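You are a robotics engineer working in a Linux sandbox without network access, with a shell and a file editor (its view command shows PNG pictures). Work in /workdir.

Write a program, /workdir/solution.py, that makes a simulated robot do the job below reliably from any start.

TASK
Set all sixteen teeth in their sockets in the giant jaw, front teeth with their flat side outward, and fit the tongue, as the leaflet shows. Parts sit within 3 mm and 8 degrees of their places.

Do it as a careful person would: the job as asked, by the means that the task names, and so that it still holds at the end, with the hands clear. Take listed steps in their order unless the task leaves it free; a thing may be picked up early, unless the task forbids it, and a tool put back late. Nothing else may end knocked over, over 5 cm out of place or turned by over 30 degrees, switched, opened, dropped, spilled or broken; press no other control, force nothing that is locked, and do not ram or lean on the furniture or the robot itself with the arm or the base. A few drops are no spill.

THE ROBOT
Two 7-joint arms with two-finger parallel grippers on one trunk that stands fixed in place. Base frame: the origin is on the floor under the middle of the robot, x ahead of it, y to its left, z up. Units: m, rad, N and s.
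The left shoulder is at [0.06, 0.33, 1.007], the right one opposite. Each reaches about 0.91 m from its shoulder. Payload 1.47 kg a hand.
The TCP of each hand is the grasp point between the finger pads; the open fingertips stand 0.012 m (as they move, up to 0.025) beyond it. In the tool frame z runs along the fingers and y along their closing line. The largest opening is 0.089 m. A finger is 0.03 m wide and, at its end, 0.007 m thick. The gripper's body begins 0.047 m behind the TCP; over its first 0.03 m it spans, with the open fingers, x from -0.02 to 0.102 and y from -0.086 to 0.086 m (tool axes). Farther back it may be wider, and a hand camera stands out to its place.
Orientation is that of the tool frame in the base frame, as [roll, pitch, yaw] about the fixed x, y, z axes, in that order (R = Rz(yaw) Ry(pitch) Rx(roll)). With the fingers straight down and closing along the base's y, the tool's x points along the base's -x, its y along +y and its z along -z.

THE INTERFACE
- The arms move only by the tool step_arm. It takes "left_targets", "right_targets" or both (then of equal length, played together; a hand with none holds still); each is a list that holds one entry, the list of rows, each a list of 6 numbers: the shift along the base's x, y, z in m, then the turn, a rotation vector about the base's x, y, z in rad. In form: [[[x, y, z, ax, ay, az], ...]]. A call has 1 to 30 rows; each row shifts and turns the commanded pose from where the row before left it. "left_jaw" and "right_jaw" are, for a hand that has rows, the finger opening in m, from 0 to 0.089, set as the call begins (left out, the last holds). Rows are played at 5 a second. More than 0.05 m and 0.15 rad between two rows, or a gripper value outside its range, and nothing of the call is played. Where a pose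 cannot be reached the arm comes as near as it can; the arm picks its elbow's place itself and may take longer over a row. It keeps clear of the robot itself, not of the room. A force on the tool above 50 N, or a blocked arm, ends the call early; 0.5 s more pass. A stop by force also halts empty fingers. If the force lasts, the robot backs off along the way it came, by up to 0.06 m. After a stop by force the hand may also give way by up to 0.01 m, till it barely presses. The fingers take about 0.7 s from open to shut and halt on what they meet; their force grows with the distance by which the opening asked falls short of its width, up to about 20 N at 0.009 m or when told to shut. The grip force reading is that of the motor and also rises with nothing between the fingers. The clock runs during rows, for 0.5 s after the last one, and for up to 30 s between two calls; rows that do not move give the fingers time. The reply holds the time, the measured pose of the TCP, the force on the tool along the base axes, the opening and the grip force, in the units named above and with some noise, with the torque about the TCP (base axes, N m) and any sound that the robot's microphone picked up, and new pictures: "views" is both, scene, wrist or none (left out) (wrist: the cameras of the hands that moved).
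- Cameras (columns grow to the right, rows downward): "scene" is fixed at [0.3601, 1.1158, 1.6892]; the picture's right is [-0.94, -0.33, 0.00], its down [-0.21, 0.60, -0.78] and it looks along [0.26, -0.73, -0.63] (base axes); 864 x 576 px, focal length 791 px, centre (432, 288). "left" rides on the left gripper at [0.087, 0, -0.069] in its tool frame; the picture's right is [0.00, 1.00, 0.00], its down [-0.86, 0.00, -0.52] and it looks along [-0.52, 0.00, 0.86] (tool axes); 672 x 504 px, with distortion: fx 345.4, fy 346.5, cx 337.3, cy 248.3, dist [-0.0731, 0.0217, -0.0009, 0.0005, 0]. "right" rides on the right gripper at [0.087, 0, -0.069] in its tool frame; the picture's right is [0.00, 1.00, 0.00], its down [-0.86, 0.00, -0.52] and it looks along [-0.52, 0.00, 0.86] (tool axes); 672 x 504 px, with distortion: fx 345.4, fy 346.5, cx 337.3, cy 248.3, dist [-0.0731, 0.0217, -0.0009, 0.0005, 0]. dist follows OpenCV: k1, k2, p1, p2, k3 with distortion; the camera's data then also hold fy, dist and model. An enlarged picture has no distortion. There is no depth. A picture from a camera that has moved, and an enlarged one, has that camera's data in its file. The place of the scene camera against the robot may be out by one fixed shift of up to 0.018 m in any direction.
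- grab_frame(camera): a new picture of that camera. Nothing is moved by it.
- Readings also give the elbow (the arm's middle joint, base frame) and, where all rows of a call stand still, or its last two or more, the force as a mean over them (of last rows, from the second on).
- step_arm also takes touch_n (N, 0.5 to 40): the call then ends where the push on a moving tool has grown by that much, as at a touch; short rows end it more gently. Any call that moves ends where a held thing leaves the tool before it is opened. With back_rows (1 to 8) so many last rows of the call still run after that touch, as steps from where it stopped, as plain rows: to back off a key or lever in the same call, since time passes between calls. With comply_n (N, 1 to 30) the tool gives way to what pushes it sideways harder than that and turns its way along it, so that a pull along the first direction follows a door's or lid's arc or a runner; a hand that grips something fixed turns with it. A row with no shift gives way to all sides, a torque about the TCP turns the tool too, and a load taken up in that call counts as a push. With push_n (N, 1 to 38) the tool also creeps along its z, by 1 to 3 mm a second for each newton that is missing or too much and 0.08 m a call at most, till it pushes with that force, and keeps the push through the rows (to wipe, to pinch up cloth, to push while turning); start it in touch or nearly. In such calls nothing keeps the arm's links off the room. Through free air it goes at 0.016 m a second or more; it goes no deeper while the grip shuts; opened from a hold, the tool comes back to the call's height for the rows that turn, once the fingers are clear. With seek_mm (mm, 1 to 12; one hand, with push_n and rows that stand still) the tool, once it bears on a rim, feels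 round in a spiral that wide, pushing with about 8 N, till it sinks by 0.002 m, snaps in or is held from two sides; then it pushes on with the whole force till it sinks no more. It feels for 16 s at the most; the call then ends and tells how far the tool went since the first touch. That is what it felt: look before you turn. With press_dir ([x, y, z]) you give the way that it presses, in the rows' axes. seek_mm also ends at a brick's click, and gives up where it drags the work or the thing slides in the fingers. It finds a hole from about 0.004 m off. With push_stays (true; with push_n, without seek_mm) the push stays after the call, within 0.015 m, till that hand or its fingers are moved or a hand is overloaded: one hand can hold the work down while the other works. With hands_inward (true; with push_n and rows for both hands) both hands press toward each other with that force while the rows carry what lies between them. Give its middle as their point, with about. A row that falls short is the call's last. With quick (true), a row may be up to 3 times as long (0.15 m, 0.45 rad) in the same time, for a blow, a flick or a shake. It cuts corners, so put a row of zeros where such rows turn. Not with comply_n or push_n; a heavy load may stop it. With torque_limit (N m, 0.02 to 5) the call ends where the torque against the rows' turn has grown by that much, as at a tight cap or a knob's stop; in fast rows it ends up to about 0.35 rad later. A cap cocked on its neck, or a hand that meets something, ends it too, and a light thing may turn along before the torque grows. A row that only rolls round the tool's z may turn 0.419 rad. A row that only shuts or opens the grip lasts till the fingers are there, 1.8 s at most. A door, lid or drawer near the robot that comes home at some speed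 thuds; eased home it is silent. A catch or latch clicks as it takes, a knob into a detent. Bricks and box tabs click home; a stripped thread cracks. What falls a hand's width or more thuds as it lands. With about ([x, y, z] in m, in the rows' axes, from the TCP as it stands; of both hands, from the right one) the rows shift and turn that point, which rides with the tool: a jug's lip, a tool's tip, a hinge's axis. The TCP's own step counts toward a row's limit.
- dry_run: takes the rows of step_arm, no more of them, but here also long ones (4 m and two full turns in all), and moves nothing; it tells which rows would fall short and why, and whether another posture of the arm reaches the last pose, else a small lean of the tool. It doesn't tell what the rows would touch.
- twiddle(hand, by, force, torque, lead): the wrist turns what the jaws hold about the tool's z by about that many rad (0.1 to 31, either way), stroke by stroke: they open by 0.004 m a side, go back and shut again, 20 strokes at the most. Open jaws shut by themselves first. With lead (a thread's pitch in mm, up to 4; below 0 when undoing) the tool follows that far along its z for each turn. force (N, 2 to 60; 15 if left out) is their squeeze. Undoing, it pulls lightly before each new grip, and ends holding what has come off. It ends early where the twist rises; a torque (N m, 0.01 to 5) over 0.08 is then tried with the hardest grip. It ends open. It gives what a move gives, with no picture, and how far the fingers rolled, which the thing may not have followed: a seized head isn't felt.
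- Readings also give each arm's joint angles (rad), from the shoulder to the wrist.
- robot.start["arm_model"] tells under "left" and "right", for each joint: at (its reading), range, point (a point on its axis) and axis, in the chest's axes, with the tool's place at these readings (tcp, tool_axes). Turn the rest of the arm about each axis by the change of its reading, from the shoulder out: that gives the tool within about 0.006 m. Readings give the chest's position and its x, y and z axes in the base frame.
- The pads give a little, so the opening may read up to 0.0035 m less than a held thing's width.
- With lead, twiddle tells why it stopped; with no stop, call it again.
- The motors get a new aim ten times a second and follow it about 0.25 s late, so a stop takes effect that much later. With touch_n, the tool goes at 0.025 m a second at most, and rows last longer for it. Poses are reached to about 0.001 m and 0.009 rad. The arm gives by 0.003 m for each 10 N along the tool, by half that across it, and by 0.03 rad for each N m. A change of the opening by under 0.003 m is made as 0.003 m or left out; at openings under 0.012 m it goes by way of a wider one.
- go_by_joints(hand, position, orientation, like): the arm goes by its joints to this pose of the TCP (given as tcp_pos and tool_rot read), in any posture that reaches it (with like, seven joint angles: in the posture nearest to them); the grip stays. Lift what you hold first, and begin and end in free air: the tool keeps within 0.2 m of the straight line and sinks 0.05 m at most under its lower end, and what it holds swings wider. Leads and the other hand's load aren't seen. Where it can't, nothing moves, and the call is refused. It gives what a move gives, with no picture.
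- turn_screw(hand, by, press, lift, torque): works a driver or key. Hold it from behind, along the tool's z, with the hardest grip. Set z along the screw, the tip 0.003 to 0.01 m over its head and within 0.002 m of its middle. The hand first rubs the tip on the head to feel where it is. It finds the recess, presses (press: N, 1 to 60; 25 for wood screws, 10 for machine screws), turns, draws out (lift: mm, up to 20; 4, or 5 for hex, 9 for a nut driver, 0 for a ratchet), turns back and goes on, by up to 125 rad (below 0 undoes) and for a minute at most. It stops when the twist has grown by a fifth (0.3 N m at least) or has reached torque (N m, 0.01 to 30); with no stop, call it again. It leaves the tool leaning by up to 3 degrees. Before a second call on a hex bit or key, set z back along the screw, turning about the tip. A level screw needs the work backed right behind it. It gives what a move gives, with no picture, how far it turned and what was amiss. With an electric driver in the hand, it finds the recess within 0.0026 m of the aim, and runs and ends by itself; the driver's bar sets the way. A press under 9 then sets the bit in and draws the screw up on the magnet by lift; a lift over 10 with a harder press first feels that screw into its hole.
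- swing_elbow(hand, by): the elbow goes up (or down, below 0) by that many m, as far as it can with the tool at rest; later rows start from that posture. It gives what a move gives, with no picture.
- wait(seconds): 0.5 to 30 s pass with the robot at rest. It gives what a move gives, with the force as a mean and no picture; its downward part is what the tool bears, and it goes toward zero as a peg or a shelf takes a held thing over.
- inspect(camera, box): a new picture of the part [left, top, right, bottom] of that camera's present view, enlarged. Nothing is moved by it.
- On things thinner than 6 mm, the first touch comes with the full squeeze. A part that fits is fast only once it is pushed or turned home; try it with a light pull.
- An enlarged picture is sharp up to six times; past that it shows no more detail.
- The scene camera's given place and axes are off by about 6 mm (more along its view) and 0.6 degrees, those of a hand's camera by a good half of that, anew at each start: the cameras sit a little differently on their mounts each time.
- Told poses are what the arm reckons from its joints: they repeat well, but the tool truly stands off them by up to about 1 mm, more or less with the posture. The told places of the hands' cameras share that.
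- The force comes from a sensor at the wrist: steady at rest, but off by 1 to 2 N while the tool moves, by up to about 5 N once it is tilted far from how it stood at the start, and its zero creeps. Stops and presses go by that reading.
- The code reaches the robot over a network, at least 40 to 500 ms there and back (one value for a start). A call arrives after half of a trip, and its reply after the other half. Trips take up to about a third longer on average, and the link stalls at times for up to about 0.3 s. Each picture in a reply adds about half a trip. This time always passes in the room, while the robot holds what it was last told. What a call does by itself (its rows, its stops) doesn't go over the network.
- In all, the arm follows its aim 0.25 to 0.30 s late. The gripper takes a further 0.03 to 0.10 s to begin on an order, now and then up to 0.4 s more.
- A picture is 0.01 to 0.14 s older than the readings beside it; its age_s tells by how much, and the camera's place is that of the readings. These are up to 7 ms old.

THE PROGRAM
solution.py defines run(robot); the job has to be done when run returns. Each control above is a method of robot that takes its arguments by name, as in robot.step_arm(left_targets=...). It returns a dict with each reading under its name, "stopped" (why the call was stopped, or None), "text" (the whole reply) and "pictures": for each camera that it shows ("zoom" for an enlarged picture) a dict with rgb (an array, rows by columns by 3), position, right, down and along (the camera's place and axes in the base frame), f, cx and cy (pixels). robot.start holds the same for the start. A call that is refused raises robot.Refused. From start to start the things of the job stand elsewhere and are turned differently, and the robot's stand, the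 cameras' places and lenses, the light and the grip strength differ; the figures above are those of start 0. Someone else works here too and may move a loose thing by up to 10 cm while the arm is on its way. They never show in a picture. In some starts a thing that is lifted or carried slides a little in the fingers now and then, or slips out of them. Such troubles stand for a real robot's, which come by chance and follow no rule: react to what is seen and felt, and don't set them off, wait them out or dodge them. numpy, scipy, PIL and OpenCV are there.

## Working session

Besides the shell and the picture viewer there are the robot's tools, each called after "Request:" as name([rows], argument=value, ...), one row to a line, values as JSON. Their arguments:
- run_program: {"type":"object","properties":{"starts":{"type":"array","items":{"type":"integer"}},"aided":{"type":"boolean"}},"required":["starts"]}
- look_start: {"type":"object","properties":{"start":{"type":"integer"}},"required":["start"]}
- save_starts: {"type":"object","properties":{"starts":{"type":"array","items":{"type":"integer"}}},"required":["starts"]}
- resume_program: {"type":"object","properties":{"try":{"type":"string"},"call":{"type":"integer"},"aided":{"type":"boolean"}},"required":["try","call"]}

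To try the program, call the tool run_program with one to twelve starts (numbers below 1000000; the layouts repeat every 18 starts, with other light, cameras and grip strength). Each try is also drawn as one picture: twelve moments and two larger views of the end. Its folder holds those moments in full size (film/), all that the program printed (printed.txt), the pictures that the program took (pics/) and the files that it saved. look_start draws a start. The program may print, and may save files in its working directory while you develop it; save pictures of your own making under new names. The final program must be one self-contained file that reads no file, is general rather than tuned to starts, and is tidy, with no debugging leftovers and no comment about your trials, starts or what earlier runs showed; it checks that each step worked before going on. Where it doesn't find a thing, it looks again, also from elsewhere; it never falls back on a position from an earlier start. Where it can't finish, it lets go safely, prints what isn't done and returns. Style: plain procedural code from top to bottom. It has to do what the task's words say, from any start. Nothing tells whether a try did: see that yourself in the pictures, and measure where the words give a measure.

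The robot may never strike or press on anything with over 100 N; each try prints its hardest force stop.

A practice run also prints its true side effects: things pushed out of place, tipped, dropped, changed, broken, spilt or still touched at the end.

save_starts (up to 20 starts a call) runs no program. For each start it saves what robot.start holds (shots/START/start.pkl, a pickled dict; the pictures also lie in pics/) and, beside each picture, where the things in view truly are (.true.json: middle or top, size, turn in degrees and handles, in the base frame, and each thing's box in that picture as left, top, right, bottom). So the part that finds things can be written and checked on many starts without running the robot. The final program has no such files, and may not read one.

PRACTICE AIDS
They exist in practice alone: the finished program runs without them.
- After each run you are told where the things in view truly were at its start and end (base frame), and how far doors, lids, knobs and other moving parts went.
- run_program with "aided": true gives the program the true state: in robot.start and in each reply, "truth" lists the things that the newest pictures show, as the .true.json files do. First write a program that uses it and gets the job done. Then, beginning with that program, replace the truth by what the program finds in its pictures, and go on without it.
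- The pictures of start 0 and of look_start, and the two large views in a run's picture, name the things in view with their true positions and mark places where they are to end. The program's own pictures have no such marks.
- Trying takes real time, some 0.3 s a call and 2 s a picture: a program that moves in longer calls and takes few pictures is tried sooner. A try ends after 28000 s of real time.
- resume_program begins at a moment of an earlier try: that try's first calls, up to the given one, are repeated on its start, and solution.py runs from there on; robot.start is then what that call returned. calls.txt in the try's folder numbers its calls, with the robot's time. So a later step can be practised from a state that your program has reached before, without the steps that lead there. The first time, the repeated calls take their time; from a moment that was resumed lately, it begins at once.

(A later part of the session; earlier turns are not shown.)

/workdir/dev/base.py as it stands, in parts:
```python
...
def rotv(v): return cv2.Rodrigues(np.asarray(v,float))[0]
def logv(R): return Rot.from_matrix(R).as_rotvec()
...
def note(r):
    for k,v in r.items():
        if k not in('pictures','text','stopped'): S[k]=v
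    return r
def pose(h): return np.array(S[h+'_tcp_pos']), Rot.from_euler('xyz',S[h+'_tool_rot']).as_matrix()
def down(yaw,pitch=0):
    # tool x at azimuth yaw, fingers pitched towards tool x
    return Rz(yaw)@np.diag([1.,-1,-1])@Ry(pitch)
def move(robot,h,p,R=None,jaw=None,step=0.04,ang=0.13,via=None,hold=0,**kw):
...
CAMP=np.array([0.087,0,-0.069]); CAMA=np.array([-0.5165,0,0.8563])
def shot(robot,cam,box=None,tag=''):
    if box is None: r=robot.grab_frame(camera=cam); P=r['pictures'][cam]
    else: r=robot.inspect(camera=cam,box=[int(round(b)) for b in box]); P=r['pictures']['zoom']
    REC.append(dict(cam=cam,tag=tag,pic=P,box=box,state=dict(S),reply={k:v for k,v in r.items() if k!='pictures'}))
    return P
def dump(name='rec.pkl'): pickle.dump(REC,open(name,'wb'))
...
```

Request:
run_program(starts=[12])

```text
start 12: the program ran to its end; ended at 27 s after 24 calls; force stops 0; side effects: none; picture: runs/003_start12/film.png
truly, at the start (base frame, m): giant jaw middle [0.74, 0.13, 0.762], turned -90.0 degrees; incisor tooth middle [0.815, 0.484, 0.767], turned -175.0 degrees; incisor tooth middle [0.704, 0.358, 0.772], turned -90.0 degrees; incisor tooth middle [0.66, -0.173, 0.772], turned -90.0 degrees; incisor tooth middle [0.622, -0.044, 0.767], turned -4.0 degrees; canine tooth middle [0.704, 0.468, 0.774], turned -90.0 degrees; canine tooth middle [0.66, -0.228, 0.774], turned -90.0 degrees; premolar tooth middle [0.644, 0.357, 0.77], turned -90.0 degrees; premolar tooth middle [0.704, 0.303, 0.77], turned -90.0 degrees; premolar tooth middle [0.685, -0.01, 0.765], turned -87.0 degrees; premolar tooth middle [0.769, -0.07, 0.748], turned -55.0 degrees; molar tooth middle [0.644, 0.468, 0.769], turned -90.0 degrees; molar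 tooth middle [0.644, 0.303, 0.769], turned -90.0 degrees; molar tooth middle [0.704, 0.413, 0.769], turned -90.0 degrees; molar tooth middle [0.66, -0.118, 0.769], turned -90.0 degrees; molar tooth middle [0.72, -0.173, 0.769], turned -90.0 degrees
truly, at the end (base frame, m): giant jaw middle [0.74, 0.13, 0.762], turned -90.0 degrees; incisor tooth middle [0.815, 0.484, 0.767], turned -175.0 degrees; incisor tooth middle [0.704, 0.358, 0.772], turned -90.0 degrees; incisor tooth middle [0.66, -0.173, 0.772], turned -90.0 degrees; incisor tooth middle [0.622, -0.044, 0.767], turned -4.0 degrees; canine tooth middle [0.704, 0.468, 0.774], turned -90.0 degrees; canine tooth middle [0.66, -0.228, 0.774], turned -90.0 degrees; premolar tooth middle [0.644, 0.357, 0.77], turned -90.0 degrees; premolar tooth middle [0.704, 0.303, 0.77], turned -90.0 degrees; premolar tooth middle [0.685, -0.01, 0.765], turned -87.0 degrees; premolar tooth middle [0.769, -0.07, 0.748], turned -55.0 degrees; molar tooth middle [0.644, 0.468, 0.769], turned -90.0 degrees; molar tooth middle [0.644, 0.303, 0.769], turned -90.0 degrees; molar tooth middle [0.704, 0.413, 0.769], turned -90.0 degrees; molar tooth middle [0.66, -0.118, 0.769], turned -90.0 degrees; molar tooth middle [0.72, -0.173, 0.769], turned -90.0 degrees
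/workdir/runs/003_start12 2 True
left t 2.7 err mm [ 0.3 -0.8  0.4] deg [0.15 0.32 0.4 ] q [-0.21  0.05  0.16  1.83 -0.01  1.27  2.92] w 0.0888 F [0.1, 0.3, 0.4]
2.0717718601226807
left t 5.3 err mm [-0.6 -0.2 -0.3] deg [-0.11 -0.1  -0.23] q [ 0.68  0.7  -0.62  1.16  0.39  1.39  3.07] w 0.0888 F [0.2, -0.2, 0.1]
{'stopped': None, 'text': 'taken', 'taken': ''}
5.740386962890625
{'stopped': None, 'text': 'left hand would fall short: row 1 (row 1: joint 7 at its end (1 is at the shoulder); short by 0.347 m and 0.0 rad; no clear posture reaches the last pose from here)', 'left hand would fall short': 'row 1 (row 1: joint 7 at its end (1 is at the shoulder); short by 0.347 m and 0.0 rad; no clear posture reaches the last pose from here)', 'pictures': {}}
left t 9.2 err mm [-0.5  0.4 -0.5] deg [-0.3   0.06 -0.19] q [ 0.46  0.8  -0.45  0.98  0.33  1.42  2.18] w 0.0888 F [0.1, 0.0, -0.2]
9.53499460220337
left t 12.2 err mm [-7.3 -0.4 -0.1] deg [-0.03 -0.26  6.57] q [ 0.26  1.08 -0.25  0.44  0.22  1.63  1.67] w 0.0888 F [-0.1, 0.2, -0.2]
12.647527694702148
left t 16.1 err mm [ 0.1 -0.8  0.5] deg [-0.17 -0.09 -0.05] q [ 0.53  0.7  -0.26  1.18 -0.11  1.06  0.92] w 0.0888 F [0.1, -0.2, -0.1]
16.188786029815674
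left t 19.1 err mm [-0.5 -0.3  0.6] deg [-0.08 -0.05  0.35] q [ 0.5   0.39 -0.19  1.78 -0.23  0.48  0.53] w 0.0888 F [0.0, 0.0, 0.2]
20.03890895843506
left t 23.1 err mm [ 0.5  0.2 -0.9] deg [-0.07  0.06 -0.1 ] q [ 0.14  0.78  0.19  1.02  0.02  1.14 -0.61] w 0.0888 F [0.2, 0.1, 0.1]
23.535866737365723
left t 26.0 err mm [ 3.1 24.4  4. ] deg [-7.08 -2.65 19.59] q [ 0.26  1.12  0.18  0.38 -0.07  1.55 -0.9 ] w 0.0888 F [-0.1, 0.1, 0.3]
26.708876848220825
```

```bash
cd /workdir; ls runs/003_start12/pics | grep png | tr '\n' ' '; cat > dev/mont.py <<'E'
import sys,cv2,numpy as np
def mont(ims,out,cols=3,w=560):
    g=[]
    for im in ims:
        if isinstance(im,str): im=cv2.imread(im)
        g.append(cv2.resize(im,(w,int(round(im.shape[0]*w/im.shape[1]))),interpolation=cv2.INTER_AREA if im.shape[1]>w else cv2.INTER_CUBIC))
    H=max(i.shape[0] for i in g)
    g=[np.pad(i,((0,H-i.shape[0]),(0,0),(0,0))) for i in g]
    while len(g)%cols: g.append(np.zeros_like(g[0]))
    cv2.imwrite(out,np.vstack([np.hstack(g[i:i+cols]) for i in range(0,len(g),cols)]))
if __name__=='__main__':
    mont(sys.argv[4:],sys.argv[1],int(sys.argv[2]),int(sys.argv[3]))
E
python3 - <<'E'
import sys; sys.path.insert(0,'dev')
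import pickle
from mont import mont
R=pickle.load(open('runs/003_start12/rec.pkl','rb'))
for i,r in enumerate(R): print(i,r['cam'],r['box'],r['pic']['rgb'].shape,r['pic']['f'],r['pic']['cx'],r['pic']['cy'],r['pic'].get('fy'))
mont([R[i]['pic']['rgb'][:,:,::-1] for i in (0,1,8,9,10,12)],'v/a.png',3,560)
E
```

```text
000_left.png 000_right.png 000_scene.png 004_left.png 005_zoom.png 008_left.png 009_zoom.png 012_left.png 013_zoom.png 015_left.png 016_zoom.png 019_left.png 020_zoom.png 021_scene.png 023_left.png 024_zoom.png 027_left.png 028_zoom.png 0 left None (504, 672, 3) 345.4 337.3 248.3 346.5
1 left [168, 126, 504, 378] (506, 672, 3) 672.6 338.9 244.8 None
2 left None (504, 672, 3) 345.4 337.3 248.3 346.5
3 left [168, 126, 504, 378] (506, 672, 3) 672.6 338.9 244.8 None
4 left None (504, 672, 3) 345.4 337.3 248.3 346.5
5 left [168, 126, 504, 378] (506, 672, 3) 672.6 338.9 244.8 None
6 left None (504, 672, 3) 345.4 337.3 248.3 346.5
7 left [168, 126, 504, 378] (506, 672, 3) 672.6 338.9 244.8 None
8 left None (504, 672, 3) 345.4 337.3 248.3 346.5
9 left [168, 126, 504, 378] (506, 672, 3) 672.6 338.9 244.8 None
10 scene None (576, 864, 3) 791.3 432.0 288.0 None
11 left None (504, 672, 3) 345.4 337.3 248.3 346.5
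12 left [168, 126, 504, 378] (506, 672, 3) 672.6 338.9 244.8 None
13 left None (504, 672, 3) 345.4 337.3 248.3 346.5
14 left [168, 126, 504, 378] (506, 672, 3) 672.6 338.9 244.8 None
```

View /workdir/v/a.png

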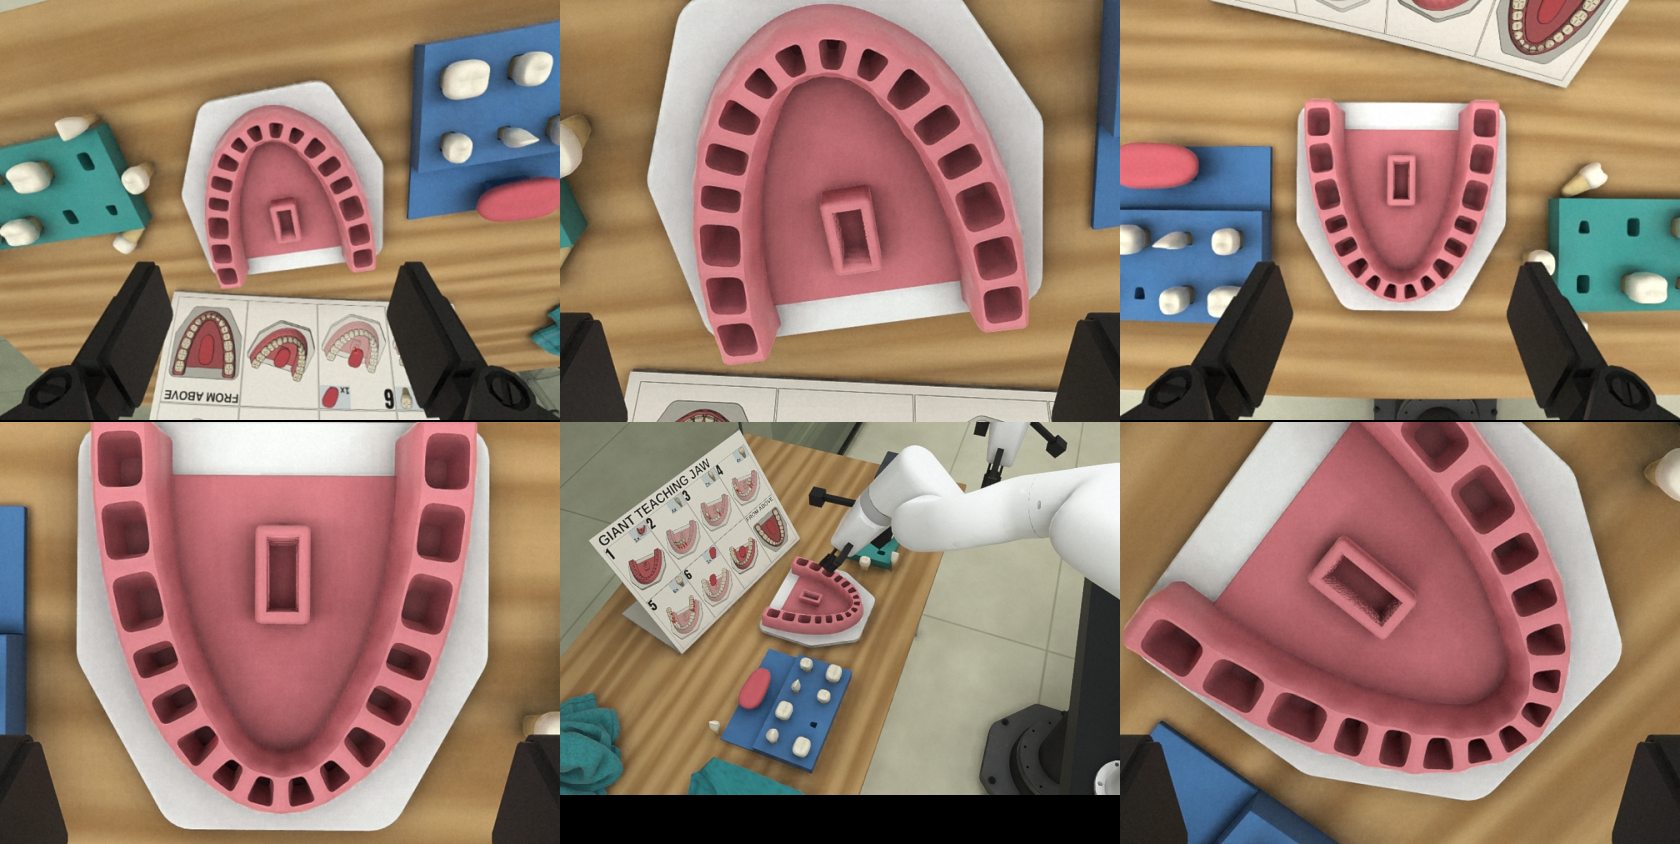

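```bash
cd /workdir; cat > dev/ba1.py <<'E'
import sys; sys.path.insert(0,'dev')
import pickle, numpy as np, cv2
from base import *
from mont import mont
from scipy import ndimage as ndi
from scipy.optimize import least_squares
R=pickle.load(open('runs/003_start12/rec.pkl','rb'))
def cam(P,d=np.zeros(6)):
    M=np.c_[P['right'],P['down'],P['along']]; u,_,vt=np.linalg.svd(M); M=u@vt
    return P['position']+M@d[:3], M@rotv(d[3:6])
def K(P): return np.array([[P['f'],0,P['cx']],[0,P.get('fy',P['f']),P['cy']],[0,0,1.]])
def norm(P,uv): return cv2.undistortPoints(np.asarray(uv,float).reshape(-1,1,2),K(P),np.array(P.get('dist',np.zeros(5)))).reshape(-1,2)
def onplane(P,n,z,d=np.zeros(6)):
    c,M=cam(P,d); r=np.c_[n,np.ones(len(n))]@M.T
    return c+r*((z-c[2])/r[:,2])[:,None]
def holes(P):
    im=cv2.GaussianBlur(P['rgb'].astype(np.float32),(0,0),0.7)
    r,g,b=im[...,0],im[...,1],im[...,2]
    pink=(r>1.25*g)&(b>0.9*g)
    k=int(P['f']*0.04/0.26)|1
    top=cv2.morphologyEx(np.where(pink,r,0).astype(np.float32),cv2.MORPH_CLOSE,cv2.getStructuringElement(cv2.MORPH_ELLIPSE,(k,k)))
    dark=pink&(r<0.76*top)
    dark=ndi.binary_fill_holes(dark)
    lab,n=ndi.label(dark); out=[]
    for i in range(1,n+1):
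        m=(lab==i).astype(np.uint8)
        if m.sum()<60*(P['f']/345)**2: continue
        c=max(cv2.findContours(m,0,1)[0],key=len)[:,0]
        if cv2.contourArea(c)<0.9*cv2.contourArea(cv2.convexHull(c)): continue
        if c.min()<1 or c[:,0].max()>m.shape[1]-2 or c[:,1].max()>m.shape[0]-2: continue
        out.append(c)
    return out
if __name__=='__main__':
    ims=[]
    for i in (1,3,5,7,9,12,14,8):
        P=R[i]['pic']; im=P['rgb'][:,:,::-1].copy()
        H=holes(P); cv2.drawContours(im,H,-1,(0,255,0),1); ims.append(im)
        print(i,len(H))
    mont(ims,'v/a.png',4,450)
    im=R[9]['pic']['rgb']; print(im[445,290:345,0]); print(im[130,105:190,0])
E
python3 dev/ba1.py
```

```text
1 16
3 16
5 15
7 16
9 18
12 15
14 14
8 19
[225 221 224 223 224 221 223 223 188 123  96  87  81  76  69  63  67  67
  63  67  67  67  67  65  64  62  63  62  59  56  55  56  58  59  66  84
  99 120 202 223 221 219 221 224 225 226 225 226 224 226 224 218 220 220
 214]
[190 187 186 185 183 181 178 176 182 192 200 206 209 214 212 218 228 232
 225 146 130 131 130 123 119 119 114 110 110 111 113 112 107 107 107 108
 106 105  98  96  97  95  91  86  85  86  86  86  84  85  85  89  89  89
  91  93  95  92  95  98  99  99 101  98 101  99  93  91  93  93  92  88
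 143 228 229 228 215 212 210 210 210 207 206 205 200]
```

View /workdir/v/a.png

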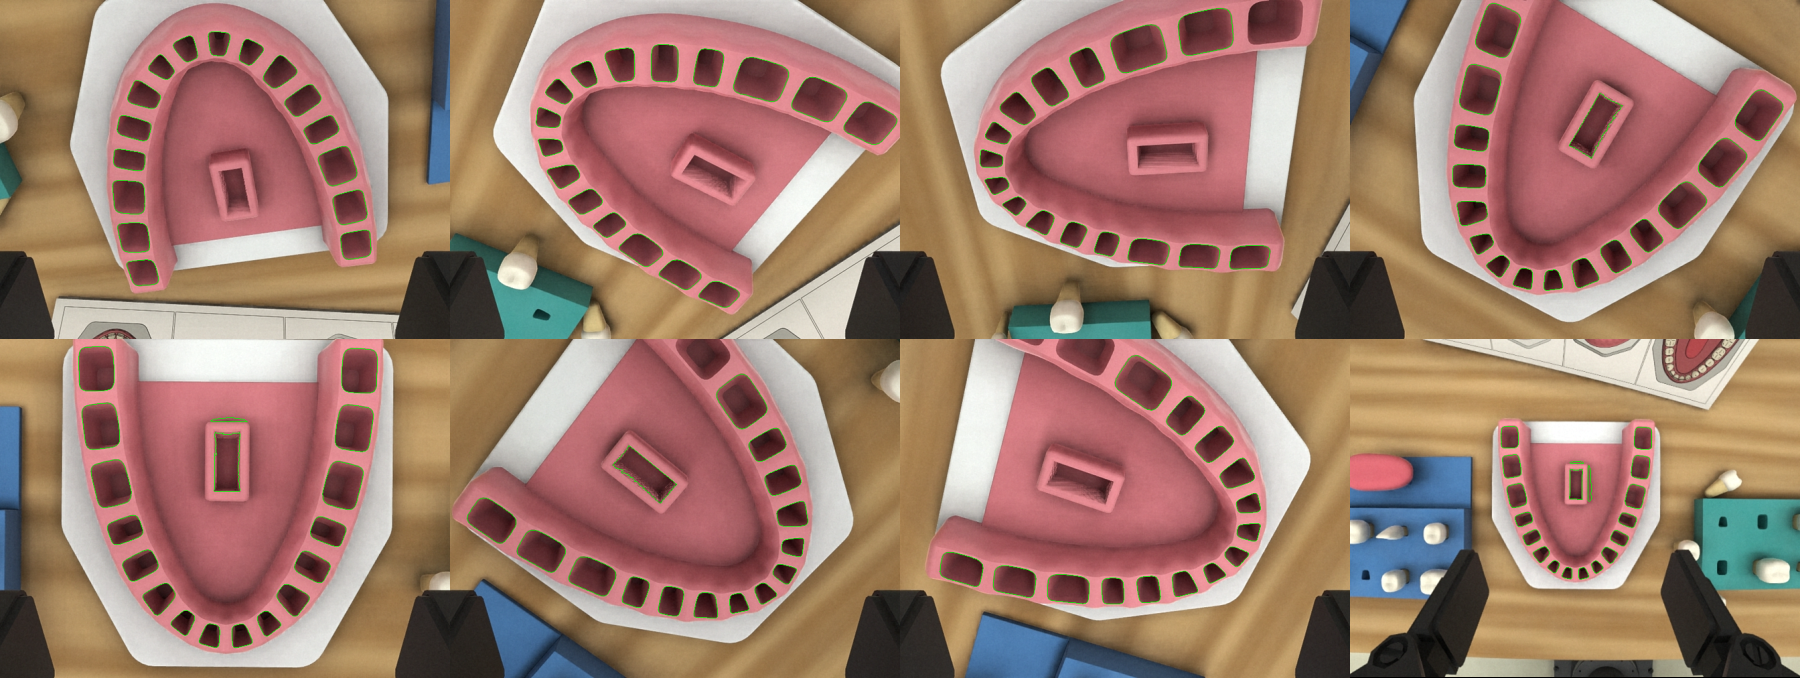

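```bash
cd /workdir; cat > dev/ba2.py <<'E'
from ba1 import *
np.set_printoptions(suppress=True,linewidth=160,precision=2)
def cen(poly):
    x,y=poly[:,0],poly[:,1]; x1,y1=np.roll(x,-1),np.roll(y,-1); c=x*y1-x1*y; A=c.sum()/2
    return np.array([((x+x1)*c).sum(),((y+y1)*c).sum()])/(6*A),abs(A)
views=[i for i in range(15) if i!=10]
obs=[]
for i in views:
    P=R[i]['pic']
    for c in holes(P):
        W=onplane(P,norm(P,c),0.784); m,A=cen(W[:,:2])
        if np.linalg.norm(m-[0.77,0.13])<0.045 or np.linalg.norm(m-[0.74,0.13])>0.15 or A<0.8e-4: continue
        cc,M=cam(P); q=(np.r_[m,0.784]-cc)@M
        obs.append((i,m,q[:2]/q[2],c))
ref=np.array([o[1] for o in obs if o[0]==9]); ref=ref[np.argsort(np.arctan2(ref[:,1]-0.13,0.85-ref[:,0]))]
print(len(ref))
O=[]
for i,m,n,c in obs:
    d=np.linalg.norm(ref-m,axis=1)
    if d.min()<0.009: O.append((i,d.argmin(),n,c))
def res(x,per=False):
    X=x[6:54].reshape(16,3); out=[]
    cams={i:cam(R[i]['pic'],x[:6]) for i in views}
    for i,k,n,_ in O:
        c,M=cams[i]
        if per: c=c+x[54+3*views.index(i):57+3*views.index(i)]
        q=(X[k]-c)@M; out.append((q[:2]/q[2]-n)*q[2]*1e3)
    return np.r_[np.ravel(out),x[54:]*1e3*0.5] if per else np.ravel(out)
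x0=np.r_[np.zeros(6),np.c_[ref,np.full(16,0.784)].ravel()]
s=least_squares(res,x0,loss='soft_l1',f_scale=0.3,x_scale=1e-3)
print('rms',np.sqrt(np.mean(s.fun**2)),s.x[:3]*1e3,s.x[3:6]/D)
r=s.fun.reshape(-1,2)
for i in views: 
    m=np.array([o[0]==i for o in O]); print(i,m.sum(),r[m].mean(0),r[m].std(0))
X=s.x[6:].reshape(16,3)
print((X-[0.74,0.13,0.74])*1e3)
pickle.dump((s.x,O),open('dev/ba2.pkl','wb'))
E
python3 dev/ba2.py
```

```text
16
rms 0.2522573062112265 [1.22 0.56 6.4 ] [ 0.17 -0.18  0.02]
0 16 [ 0.43 -0.08] [0.18 0.16]
1 16 [ 0.14 -0.24] [0.17 0.23]
2 16 [-0.03  0.38] [0.11 0.11]
3 16 [-0.26  0.09] [0.14 0.08]
4 16 [0.26 0.62] [0.14 0.21]
5 15 [ 0.04 -0.13] [0.14 0.18]
6 16 [-0.01 -0.02] [0.09 0.11]
7 15 [-0.21 -0.19] [0.05 0.04]
8 16 [-0.01  0.28] [0.07 0.09]
9 16 [-0.25  0.03] [0.05 0.06]
11 16 [ 0.02 -0.01] [0.13 0.09]
12 14 [-0.12 -0.2 ] [0.08 0.04]
13 16 [ 0.14 -0.02] [0.15 0.11]
14 14 [ 0.01 -0.27] [0.11 0.07]
[[ 79.56 -77.82  42.91]
 [ 45.12 -74.68  43.24]
 [ 10.74 -68.11  43.44]
 [-16.87 -59.63  43.16]
 [-38.11 -50.21  43.21]
 [-57.56 -38.52  43.42]
 [-72.04 -23.93  43.2 ]
 [-80.03  -7.68  43.3 ]
 [-80.1   10.39  43.18]
 [-72.11  26.65  43.07]
 [-57.68  41.26  43.25]
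 [-38.11  52.9   43.3 ]
 [-16.85  62.36  43.3 ]
 [ 10.83  70.84  43.67]
 [ 45.14  77.36  43.64]
 [ 79.6   80.43  43.45]]
```

```bash
cd /workdir; cat >> dev/base.py <<'E'
def can(robot,h,p,R):
    p0,R0=pose(h)
    r=robot.dry_run(**{h+'_targets':[[list(np.r_[np.array(p)-p0,logv(R@R0.T)])]]})
    ok='fall short' not in r['text']
    if not ok: print('   no:',r['text'][:200])
    return ok
def viewpose(target,yaw,pitch,dist):
    R=down(yaw,pitch)
    return np.array(target)-R@CAMA*dist-R@CAMP,R
def zoom_at(robot,h,X,size,tag=''):
    p,R=pose(h); c=p+R@CAMP
    M=R@np.array([[0,1,0],[-0.8563,0,-0.5165],CAMA]).T
    q=(np.array(X)-c)@M
    u,v=345.4*q[0]/q[2]+337,345.4*q[1]/q[2]+248
    a=max(345.4*size/q[2]/2,42)
    box=[max(0,u-a*4/3),max(0,v-a),min(672,u+a*4/3),min(504,v+a)]
    return shot(robot,h,box,tag)
E
cat > solution.py <<'E'
import sys; sys.path.insert(0,'/workdir/dev')
from base import *
def run(robot):
    note(robot.start)
    h='left'
    move(robot,h,[0.55,0.36,1.02],down(150*D))
    T=dict(inc=[0.704,0.358,0.782],can=[0.704,0.468,0.784],pre=[0.644,0.357,0.78],mol=[0.644,0.468,0.778],loose=[0.815,0.484,0.768],tongue=[0.775,0.385,0.77])
    C=np.array([0.69,0.41,0.78])
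    for yaw,pitch,dist in [(150,0,.22),(150,-35,.25),(120,-35,.25),(90,-35,.25),(90,0,.22),(45,5,.22),(0,31,.22),(-45,5,.22),(-90,0,.22),(-90,-35,.25),(-120,-35,.25),(-150,-35,.25),(-170,-38,.25)]:
        p,R=viewpose(C,yaw*D,pitch*D,dist)
        if not can(robot,h,p,R): continue
        move(robot,h,p,R,hold=2)
        shot(robot,h,None,'all')
        for k,X in T.items():
            try: zoom_at(robot,h,X,0.11 if k=='tongue' else 0.065,k)
            except robot.Refused as e: print(k,e)
    dump()
E
```

```text
(no output)
```

Request:
run_program(starts=[12])

```text
start 12: the program ran to its end; ended at 79 s after 118 calls; force stops 0; side effects: none; picture: runs/004_start12/film.png
truly, at the start (base frame, m): giant jaw middle [0.74, 0.13, 0.762], turned -90.0 degrees; incisor tooth middle [0.815, 0.484, 0.767], turned -175.0 degrees; incisor tooth middle [0.704, 0.358, 0.772], turned -90.0 degrees; incisor tooth middle [0.66, -0.173, 0.772], turned -90.0 degrees; incisor tooth middle [0.622, -0.044, 0.767], turned -4.0 degrees; canine tooth middle [0.704, 0.468, 0.774], turned -90.0 degrees; canine tooth middle [0.66, -0.228, 0.774], turned -90.0 degrees; premolar tooth middle [0.644, 0.357, 0.77], turned -90.0 degrees; premolar tooth middle [0.704, 0.303, 0.77], turned -90.0 degrees; premolar tooth middle [0.685, -0.01, 0.765], turned -87.0 degrees; premolar tooth middle [0.769, -0.07, 0.748], turned -55.0 degrees; molar tooth middle [0.644, 0.468, 0.769], turned -90.0 degrees; molar tooth middle [0.644, 0.303, 0.769], turned -90.0 degrees; molar tooth middle [0.704, 0.413, 0.769], turned -90.0 degrees; molar tooth middle [0.66, -0.118, 0.769], turned -90.0 degrees; molar tooth middle [0.72, -0.173, 0.769], turned -90.0 degrees
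truly, at the end (base frame, m): giant jaw middle [0.74, 0.13, 0.762], turned -90.0 degrees; incisor tooth middle [0.815, 0.484, 0.767], turned -175.0 degrees; incisor tooth middle [0.704, 0.358, 0.772], turned -90.0 degrees; incisor tooth middle [0.66, -0.173, 0.772], turned -90.0 degrees; incisor tooth middle [0.622, -0.044, 0.767], turned -4.0 degrees; canine tooth middle [0.704, 0.468, 0.774], turned -90.0 degrees; canine tooth middle [0.66, -0.228, 0.774], turned -90.0 degrees; premolar tooth middle [0.644, 0.357, 0.77], turned -90.0 degrees; premolar tooth middle [0.704, 0.303, 0.77], turned -90.0 degrees; premolar tooth middle [0.685, -0.01, 0.765], turned -87.0 degrees; premolar tooth middle [0.769, -0.07, 0.748], turned -55.0 degrees; molar tooth middle [0.644, 0.468, 0.769], turned -90.0 degrees; molar tooth middle [0.644, 0.303, 0.769], turned -90.0 degrees; molar tooth middle [0.704, 0.413, 0.769], turned -90.0 degrees; molar tooth middle [0.66, -0.118, 0.769], turned -90.0 degrees; molar tooth middle [0.72, -0.173, 0.769], turned -90.0 degrees
left t 3.5 err mm [-0.3  0.8  0.1] deg [0.03 0.12 0.17] q [-0.19  0.04  0.13  1.84 -0.01  1.26  2.56] w 0.0888 F [-0.2, -0.3, 0.1]
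left t 7.0 err mm [-0.  -1.2  0.1] deg [0.03 0.12 0.11] q [-0.21  0.55  0.07  1.49 -0.04  1.11  2.5 ] w 0.0888 F [0.0, 0.0, 0.1]
left t 12.5 err mm [0.  0.5 0.1] deg [ 0.06 -0.24  0.12] q [-0.68  0.22  0.34  2.2   0.92  0.5   1.48] w 0.0888 F [0.1, 0.4, 0.0]
left t 18.1 err mm [-0.8 -0.2 -0.1] deg [-0.22 -0.21 -0.14] q [-0.73  0.54  0.27  1.69  0.58  0.99  1.26] w 0.0888 F [0.2, 0.4, 0.2]
left t 23.7 err mm [ 0.2 -0.1  0.1] deg [0.22 0.08 0.07] q [-0.58  1.23  0.31  0.47  0.26  1.72  1.15] w 0.0888 F [0.1, 0.4, 0.1]
left t 29.9 err mm [ 0.5 -0.2 -0.7] deg [-0.23 -0.09  0.01] q [-0.25  0.65  0.12  1.33 -0.07  1.16  1.44] w 0.0888 F [0.1, 0.0, 0.2]
left t 35.8 err mm [-0.2  0.4  0.2] deg [ 0.38 -0.09 -0.06] q [-0.28  0.62  0.22  1.39 -0.21  1.08  0.77] w 0.0888 F [0.2, -0.1, 0.2]
left t 41.7 err mm [0.6 0.3 0.2] deg [ 0.27  0.   -0.01] q [-0.63  0.28  0.48  2.18 -0.15  0.18 -0.06] w 0.0888 F [0.1, 0.3, 0.0]
left t 47.7 err mm [ 0.1 -0.8 -0.8] deg [-0.26  0.12 -0.  ] q [-0.55  0.7   0.61  1.37 -0.34  1.13 -0.72] w 0.0888 F [0.2, -0.2, -0.1]
left t 53.8 err mm [ 0.3 -0.1 -0.1] deg [ 0.29 -0.21 -0.07] q [-0.56  0.73  0.7   1.36 -0.48  1.22 -1.4 ] w 0.0888 F [0.2, -0.3, 0.2]
left t 59.3 err mm [ 0.  -0.2 -0.1] deg [-0.22  0.17  0.22] q [-0.02  0.82  0.46  1.23 -0.9   1.48 -0.98] w 0.0888 F [-0.1, -0.1, -0.2]
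left t 64.8 err mm [-0.1 -0.2  0. ] deg [ 0.07 -0.13  0.08] q [-0.3   0.42  0.58  1.94 -1.06  0.97 -1.18] w 0.0888 F [0.0, -0.3, -0.2]
left t 71.0 err mm [ 0.1  0.3 -0.1] deg [ 0.13 -0.07 -0.12] q [-0.56  0.15  0.54  2.32 -1.23  0.36 -1.57] w 0.0888 F [-0.3, 0.0, 0.2]
left t 76.0 err mm [-0.2 -0.2  0.1] deg [ 0.02  0.31 -0.11] q [-0.69  0.16  0.4   2.34 -1.73 -0.02 -1.54] w 0.0888 F [-0.5, -0.1, -0.2]
```

```bash
cd /workdir; python3 - <<'E'
import sys; sys.path.insert(0,'dev')
import pickle
from mont import mont
R=pickle.load(open('runs/004_start12/rec.pkl','rb'))
def g(tag,idx): 
    L=[r['pic']['rgb'][:,:,::-1] for r in R if r['tag']==tag]
    return [L[i][:,84:588] for i in idx]
idx=[1,3,6,9,10,12]
mont(g('inc',idx)+g('can',idx)+g('loose',idx),'v/a.png',6,300)
mont(g('pre',idx)+g('mol',idx)+g('tongue',idx),'v/b.png',6,300)
E
```

```text
(no output)
```

View /workdir/v/a.png

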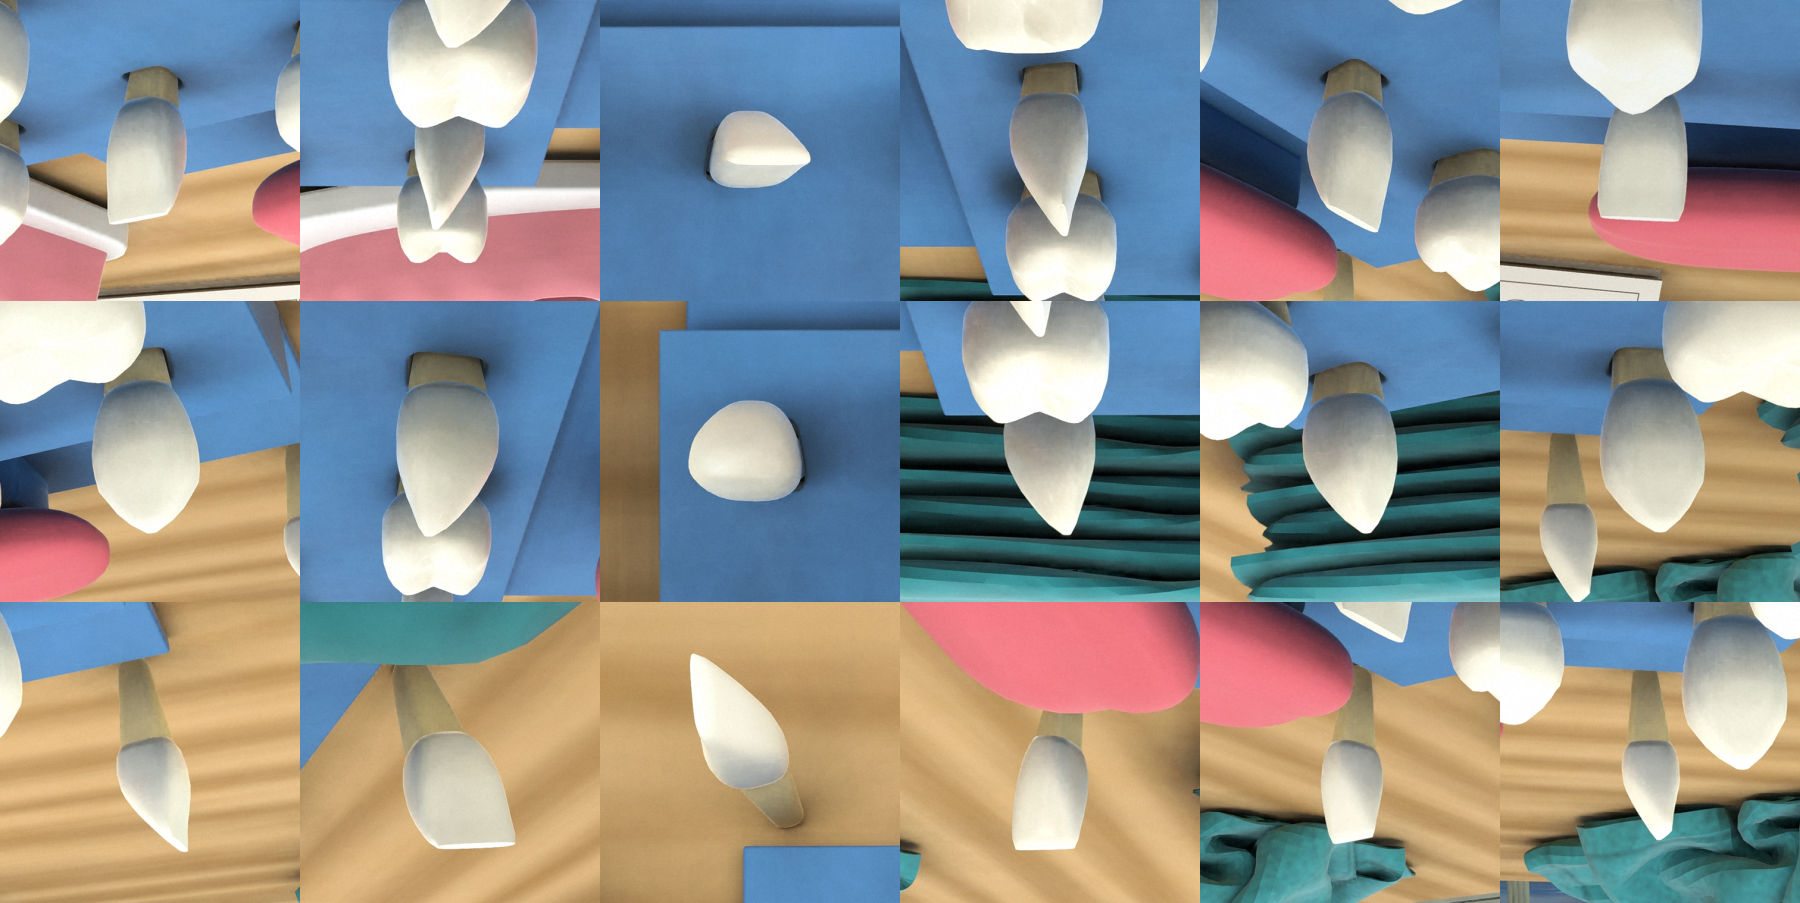

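View /workdir/v/b.png

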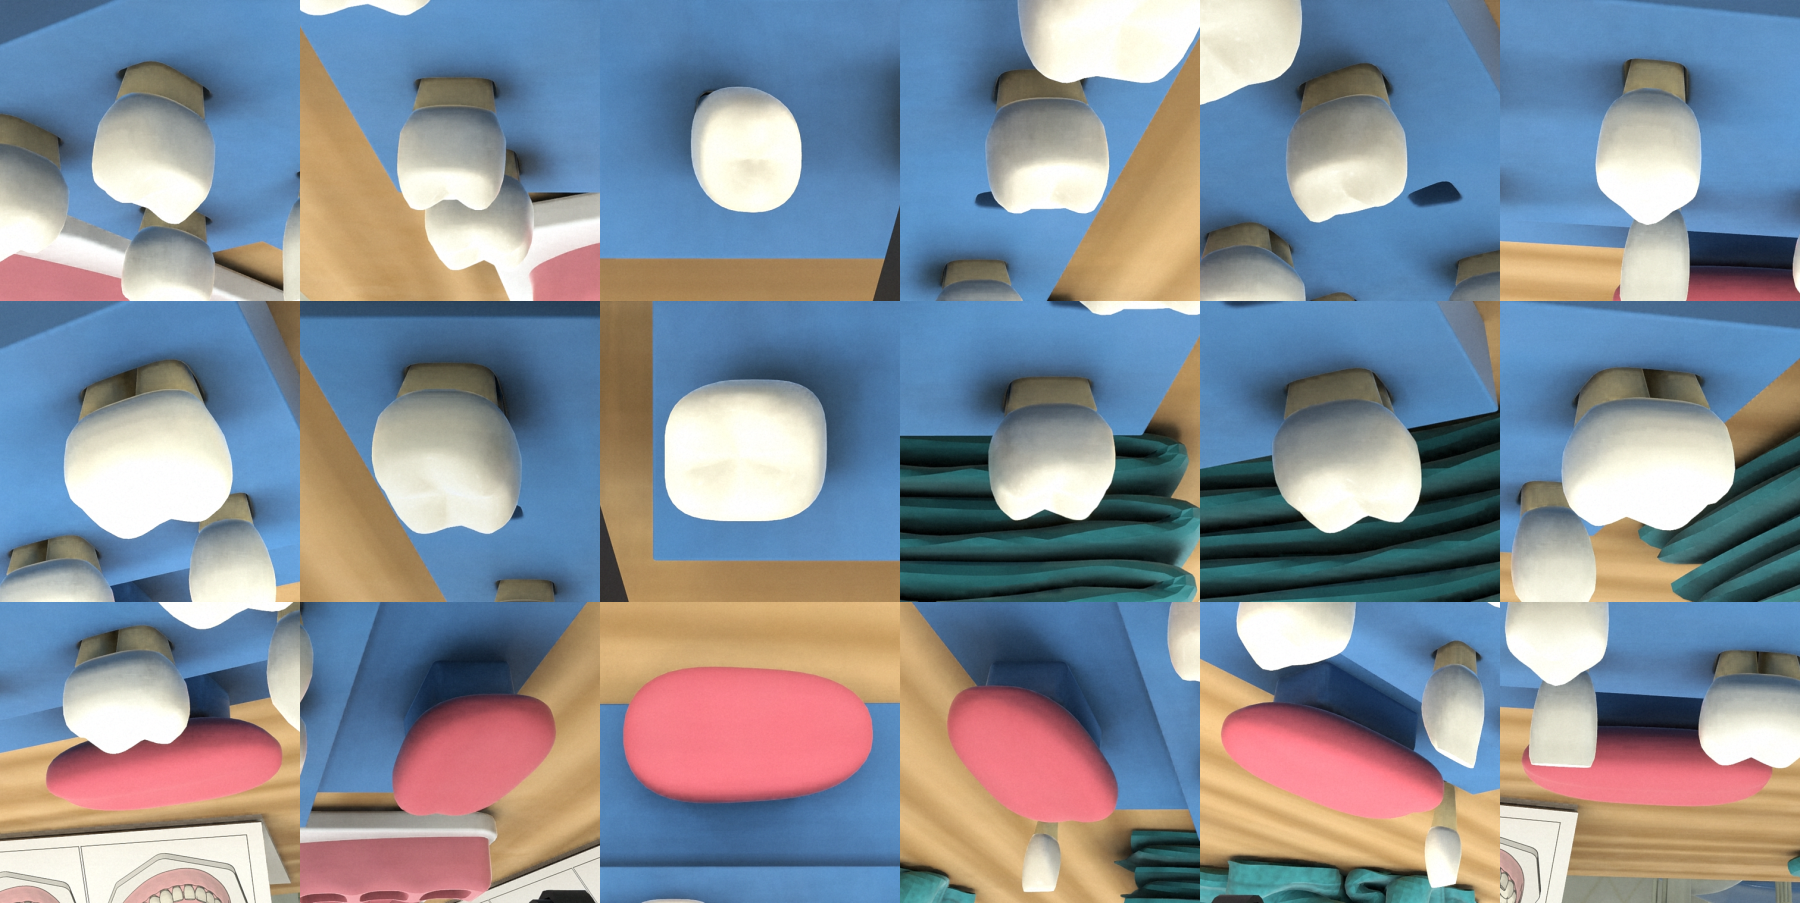

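```bash
cd /workdir; cat > solution.py <<'E'
import sys; sys.path.insert(0,'/workdir/dev')
from base import *
def run(robot):
    note(robot.start)
    h='right'
    J=np.array([0.74,0.13,0.78])
    move(robot,h,[0.55,-0.1,1.02],down(-150*D))
    for yaw,pitch in [(-150,-20),(-110,-10),(-40,20),(20,35),(70,25)]:
        p,R=viewpose(J,yaw*D,pitch*D,0.3)
        if not can(robot,h,p,R): continue
        move(robot,h,p,R,hold=2); shot(robot,h,[140,100,532,394],'jaw')
    G=np.array([0.56,0.13,0.97])
    move(robot,h,[0.55,-0.15,1.0],down(0))
    move(robot,h,[0.55,-0.15,1.0],down(-90*D))
    p,R=viewpose(G+[0,0,0.0],-90*D,-59*D,0.27)
    move(robot,h,p,R)
    move(robot,'left',[0.55,0.3,1.0],down(100*D))
    for yaw in (90,0):
        move(robot,'left',G,down(yaw*D),hold=2)
        for w in (0.089,0.06,0.04,0.025,0.015,0.0):
            move(robot,'left',G,down(yaw*D),jaw=w,hold=4)
            zoom_at(robot,h,G+[0,0,0.01],0.11,f'grip {yaw} {w}')
            if yaw==0: shot(robot,'left',None,f'own {w}')
            if w==0.025: shot(robot,h,None,f'whole {yaw}')
    move(robot,'left',G+[0,0,-0.1],down(0),jaw=0.089,hold=4); shot(robot,h,None,'whole low 0')
    move(robot,'left',G+[0,0,-0.1],down(90*D),hold=4); shot(robot,h,None,'whole low 90')
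    dump()
E
```

```text
(no output)
```

Request:
run_program(starts=[12])

```text
start 12: the program ran to its end; ended at 59 s after 50 calls; force stops 0; side effects: none; picture: runs/005_start12/film.png
truly, at the start (base frame, m): giant jaw middle [0.74, 0.13, 0.762], turned -90.0 degrees; incisor tooth middle [0.815, 0.484, 0.767], turned -175.0 degrees; incisor tooth middle [0.704, 0.358, 0.772], turned -90.0 degrees; incisor tooth middle [0.66, -0.173, 0.772], turned -90.0 degrees; incisor tooth middle [0.622, -0.044, 0.767], turned -4.0 degrees; canine tooth middle [0.704, 0.468, 0.774], turned -90.0 degrees; canine tooth middle [0.66, -0.228, 0.774], turned -90.0 degrees; premolar tooth middle [0.644, 0.357, 0.77], turned -90.0 degrees; premolar tooth middle [0.704, 0.303, 0.77], turned -90.0 degrees; premolar tooth middle [0.685, -0.01, 0.765], turned -87.0 degrees; premolar tooth middle [0.769, -0.07, 0.748], turned -55.0 degrees; molar tooth middle [0.644, 0.468, 0.769], turned -90.0 degrees; molar tooth middle [0.644, 0.303, 0.769], turned -90.0 degrees; molar tooth middle [0.704, 0.413, 0.769], turned -90.0 degrees; molar tooth middle [0.66, -0.118, 0.769], turned -90.0 degrees; molar tooth middle [0.72, -0.173, 0.769], turned -90.0 degrees
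truly, at the end (base frame, m): giant jaw middle [0.74, 0.13, 0.762], turned -90.0 degrees; incisor tooth middle [0.815, 0.484, 0.767], turned -175.0 degrees; incisor tooth middle [0.704, 0.358, 0.772], turned -90.0 degrees; incisor tooth middle [0.622, -0.044, 0.767], turned -4.0 degrees; canine tooth middle [0.704, 0.468, 0.774], turned -90.0 degrees; premolar tooth middle [0.644, 0.357, 0.77], turned -90.0 degrees; premolar tooth middle [0.704, 0.303, 0.77], turned -90.0 degrees; premolar tooth middle [0.685, -0.01, 0.765], turned -87.0 degrees; premolar tooth middle [0.769, -0.07, 0.748], turned -55.0 degrees; molar tooth middle [0.644, 0.468, 0.769], turned -90.0 degrees; molar tooth middle [0.644, 0.303, 0.769], turned -90.0 degrees; molar tooth middle [0.704, 0.413, 0.769], turned -90.0 degrees; molar tooth middle [0.66, -0.118, 0.769], turned -90.0 degrees; molar tooth middle [0.72, -0.173, 0.769], turned -90.0 degrees; molar tooth middle [0.72, -0.227, 0.769], turned -90.0 degrees; model tongue middle [0.78, 0.385, 0.765], turned 0.0 degrees
deg [ 15.33  -8.92 -26.08] q [-0.36  1.45  1.86  1.54 -1.57  1.57 -3.06] w 0.0888 F [0.1, -0.1, 0.4]
right t 12.5 err mm [ 50.3  52.  -59.7] deg [-42.16   5.3  -27.05] q [-0.37  1.46  1.86  1.54 -1.57  1.57 -3.06] w 0.0888 F [0.0, -0.1, 0.3]
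left t 15.5 err mm [-0.1 -0.8  0.1] deg [0.1  0.11 0.1 ] q [-0.06  0.05  0.13  1.88 -0.01  1.21  1.82] w 0.0888 F [-0.2, 0.1, 0.5]
left t 17.8 err mm [-0.9  0.4 -0.1] deg [ 0.   -0.15  0.01] q [ 0.14  0.23  0.27  1.76 -0.07  1.16  2.  ] w 0.0888 F [-0.1, -0.1, 0.2]
left t 19.6 err mm [ 0.4 -0.1 -0.2] deg [ 0.   -0.15  0.13] q [ 0.14  0.23  0.27  1.75 -0.07  1.16  2.  ] w 0.0888 F [-0.1, -0.2, 0.3]
left t 21.8 err mm [ 0.5 -0.1 -0.2] deg [-0.17  0.26  0.07] q [ 0.14  0.24  0.27  1.74 -0.06  1.17  2.  ] w 0.0599 F [-0.1, -0.1, 0.1]
left t 24.0 err mm [-1.2  0.5  0.9] deg [-0.   -0.21 -0.39] q [ 0.14  0.23  0.27  1.76 -0.07  1.16  1.99] w 0.04 F [0.1, -0.2, 0.1]
left t 26.2 err mm [ 0.3 -0.3  0. ] deg [-0.23  0.26  0.13] q [ 0.14  0.24  0.27  1.74 -0.06  1.17  2.  ] w 0.0248 F [-0.1, -0.1, 0.2]
left t 28.9 err mm [ 0.3 -0.4  0.1] deg [ 0.4  -0.03  0.13] q [ 0.14  0.24  0.27  1.74 -0.08  1.17  2.  ] w 0.0148 F [0.2, -0.1, 0.0]
left t 31.1 err mm [ 0.1  0.6 -0.2] deg [ 0.   -0.21  0.13] q [ 0.14  0.23  0.27  1.75 -0.07  1.16  2.  ] w 0.0 F [0.1, 0.1, 0.0]
left t 35.3 err mm [ 0.1  0.5 -0.9] deg [-0.09 -0.11 -0.17] q [ 0.02  0.24  0.4   1.75 -0.1   1.16  0.45] w 0.0 F [0.1, -0.1, 0.2]
left t 37.2 err mm [0.1 0.  0.7] deg [ 0.21  0.11 -0.11] q [ 0.02  0.25  0.4   1.74 -0.11  1.18  0.45] w 0.0888 F [0.0, -0.1, -0.4]
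left t 39.9 err mm [ 0.1  0.2 -0.4] deg [ 0.21  0.11 -0.11] q [ 0.02  0.25  0.4   1.74 -0.11  1.18  0.45] w 0.0596 F [0.0, 0.0, 0.0]
left t 42.6 err mm [ 0.   0.3 -0.4] deg [-0.21 -0.11 -0.11] q [ 0.02  0.24  0.4   1.75 -0.1   1.16  0.45] w 0.0396 F [0.1, 0.0, 0.0]
left t 45.3 err mm [ 0.1 -0.8  0.6] deg [-0.21 -0.12  0.4 ] q [ 0.02  0.24  0.4   1.75 -0.1   1.17  0.46] w 0.0248 F [0.1, 0.0, 0.1]
left t 48.4 err mm [-0.2 -0.1 -0.4] deg [ 0.21  0.11 -0.06] q [ 0.02  0.25  0.4   1.74 -0.11  1.17  0.45] w 0.0148 F [0.0, 0.0, -0.1]
left t 51.1 err mm [-0.2 -0.1 -0.4] deg [ 0.21  0.11 -0.06] q [ 0.02  0.25  0.4   1.74 -0.11  1.17  0.45] w 0.0 F [0.0, 0.1, 0.2]
left t 54.2 err mm [-0.1  0.5  0.3] deg [-0.32 -0.11 -0.11] q [ 0.04  0.35  0.37  1.91 -0.16  0.91  0.48] w 0.0884 F [0.0, 0.3, -0.9]
left t 58.8 err mm [0.1 0.6 0.7] deg [-0.17 -0.09  0.13] q [ 0.26  0.33  0.13  1.91 -0.05  0.91  1.99] w 0.0888 F [0.2, -0.3, 0.2]
```

```bash
cd /workdir; head -14 runs/005_start12/printed.txt | cut -c1-260
```

```text
right t 2.6 err mm [-0.7  1.  -0.2] deg [-0.09  0.08  0.17] q [-0.32  0.32  0.9   1.61 -0.26  1.33 -3.05] w 0.0888 F [0.1, 0.3, -0.1]
right t 6.2 err mm [ 0.8 -1.3  1.2] deg [-0.02 -0.14 -0.03] q [ 0.08  0.68  0.73  1.47 -0.63  0.85 -2.7 ] w 0.0888 F [0.3, -0.3, 0.2]
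   no: right hand would fall short: row 1 (row 1: joint 7 at its end (1 is at the shoulder); short by 0.037 m and 0.314 rad; no clear posture reaches the last pose from here; it does with the tool turned by 
   no: right hand would fall short: row 1 (row 1: joint 7 at its end (1 is at the shoulder); short by 0.105 m and 1.536 rad; no clear posture reaches the last pose from here)
   no: right hand would fall short: row 1 (row 1: joint 7 at its end (1 is at the shoulder); short by 0.069 m and 2.356 rad; another posture of the arm reaches the last pose)
   no: right hand would fall short: row 1 (row 1: the arm is stretched; short by 0.048 m and 0.942 rad; no clear posture reaches the last pose from here; it does with the tool turned by [0.489, -0.175, 0.0] 
right t 10.5 err mm [ 61.7 167.6 -52.4] deg [  20.23    5.33 -115.24] q [-0.35  1.45  1.86  1.53 -1.57  1.57 -3.06] w 0.0888 F [0.5, -0.3, 0.4]
right t 11.5 err mm [ 61.1 166.4 -52.1] deg [ 15.33  -8.92 -26.08] q [-0.36  1.45  1.86  1.54 -1.57  1.57 -3.06] w 0.0888 F [0.1, -0.1, 0.4]
right t 12.5 err mm [ 50.3  52.  -59.7] deg [-42.16   5.3  -27.05] q [-0.37  1.46  1.86  1.54 -1.57  1.57 -3.06] w 0.0888 F [0.0, -0.1, 0.3]
left t 15.5 err mm [-0.1 -0.8  0.1] deg [0.1  0.11 0.1 ] q [-0.06  0.05  0.13  1.88 -0.01  1.21  1.82] w 0.0888 F [-0.2, 0.1, 0.5]
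left t 17.8 err mm [-0.9  0.4 -0.1] deg [ 0.   -0.15  0.01] q [ 0.14  0.23  0.27  1.76 -0.07  1.16  2.  ] w 0.0888 F [-0.1, -0.1, 0.2]
left t 19.6 err mm [ 0.4 -0.1 -0.2] deg [ 0.   -0.15  0.13] q [ 0.14  0.23  0.27  1.75 -0.07  1.16  2.  ] w 0.0888 F [-0.1, -0.2, 0.3]
left t 21.8 err mm [ 0.5 -0.1 -0.2] deg [-0.17  0.26  0.07] q [ 0.14  0.24  0.27  1.74 -0.06  1.17  2.  ] w 0.0599 F [-0.1, -0.1, 0.1]
left t 24.0 err mm [-1.2  0.5  0.9] deg [-0.   -0.21 -0.39] q [ 0.14  0.23  0.27  1.76 -0.07  1.16  1.99] w 0.04 F [0.1, -0.2, 0.1]
```

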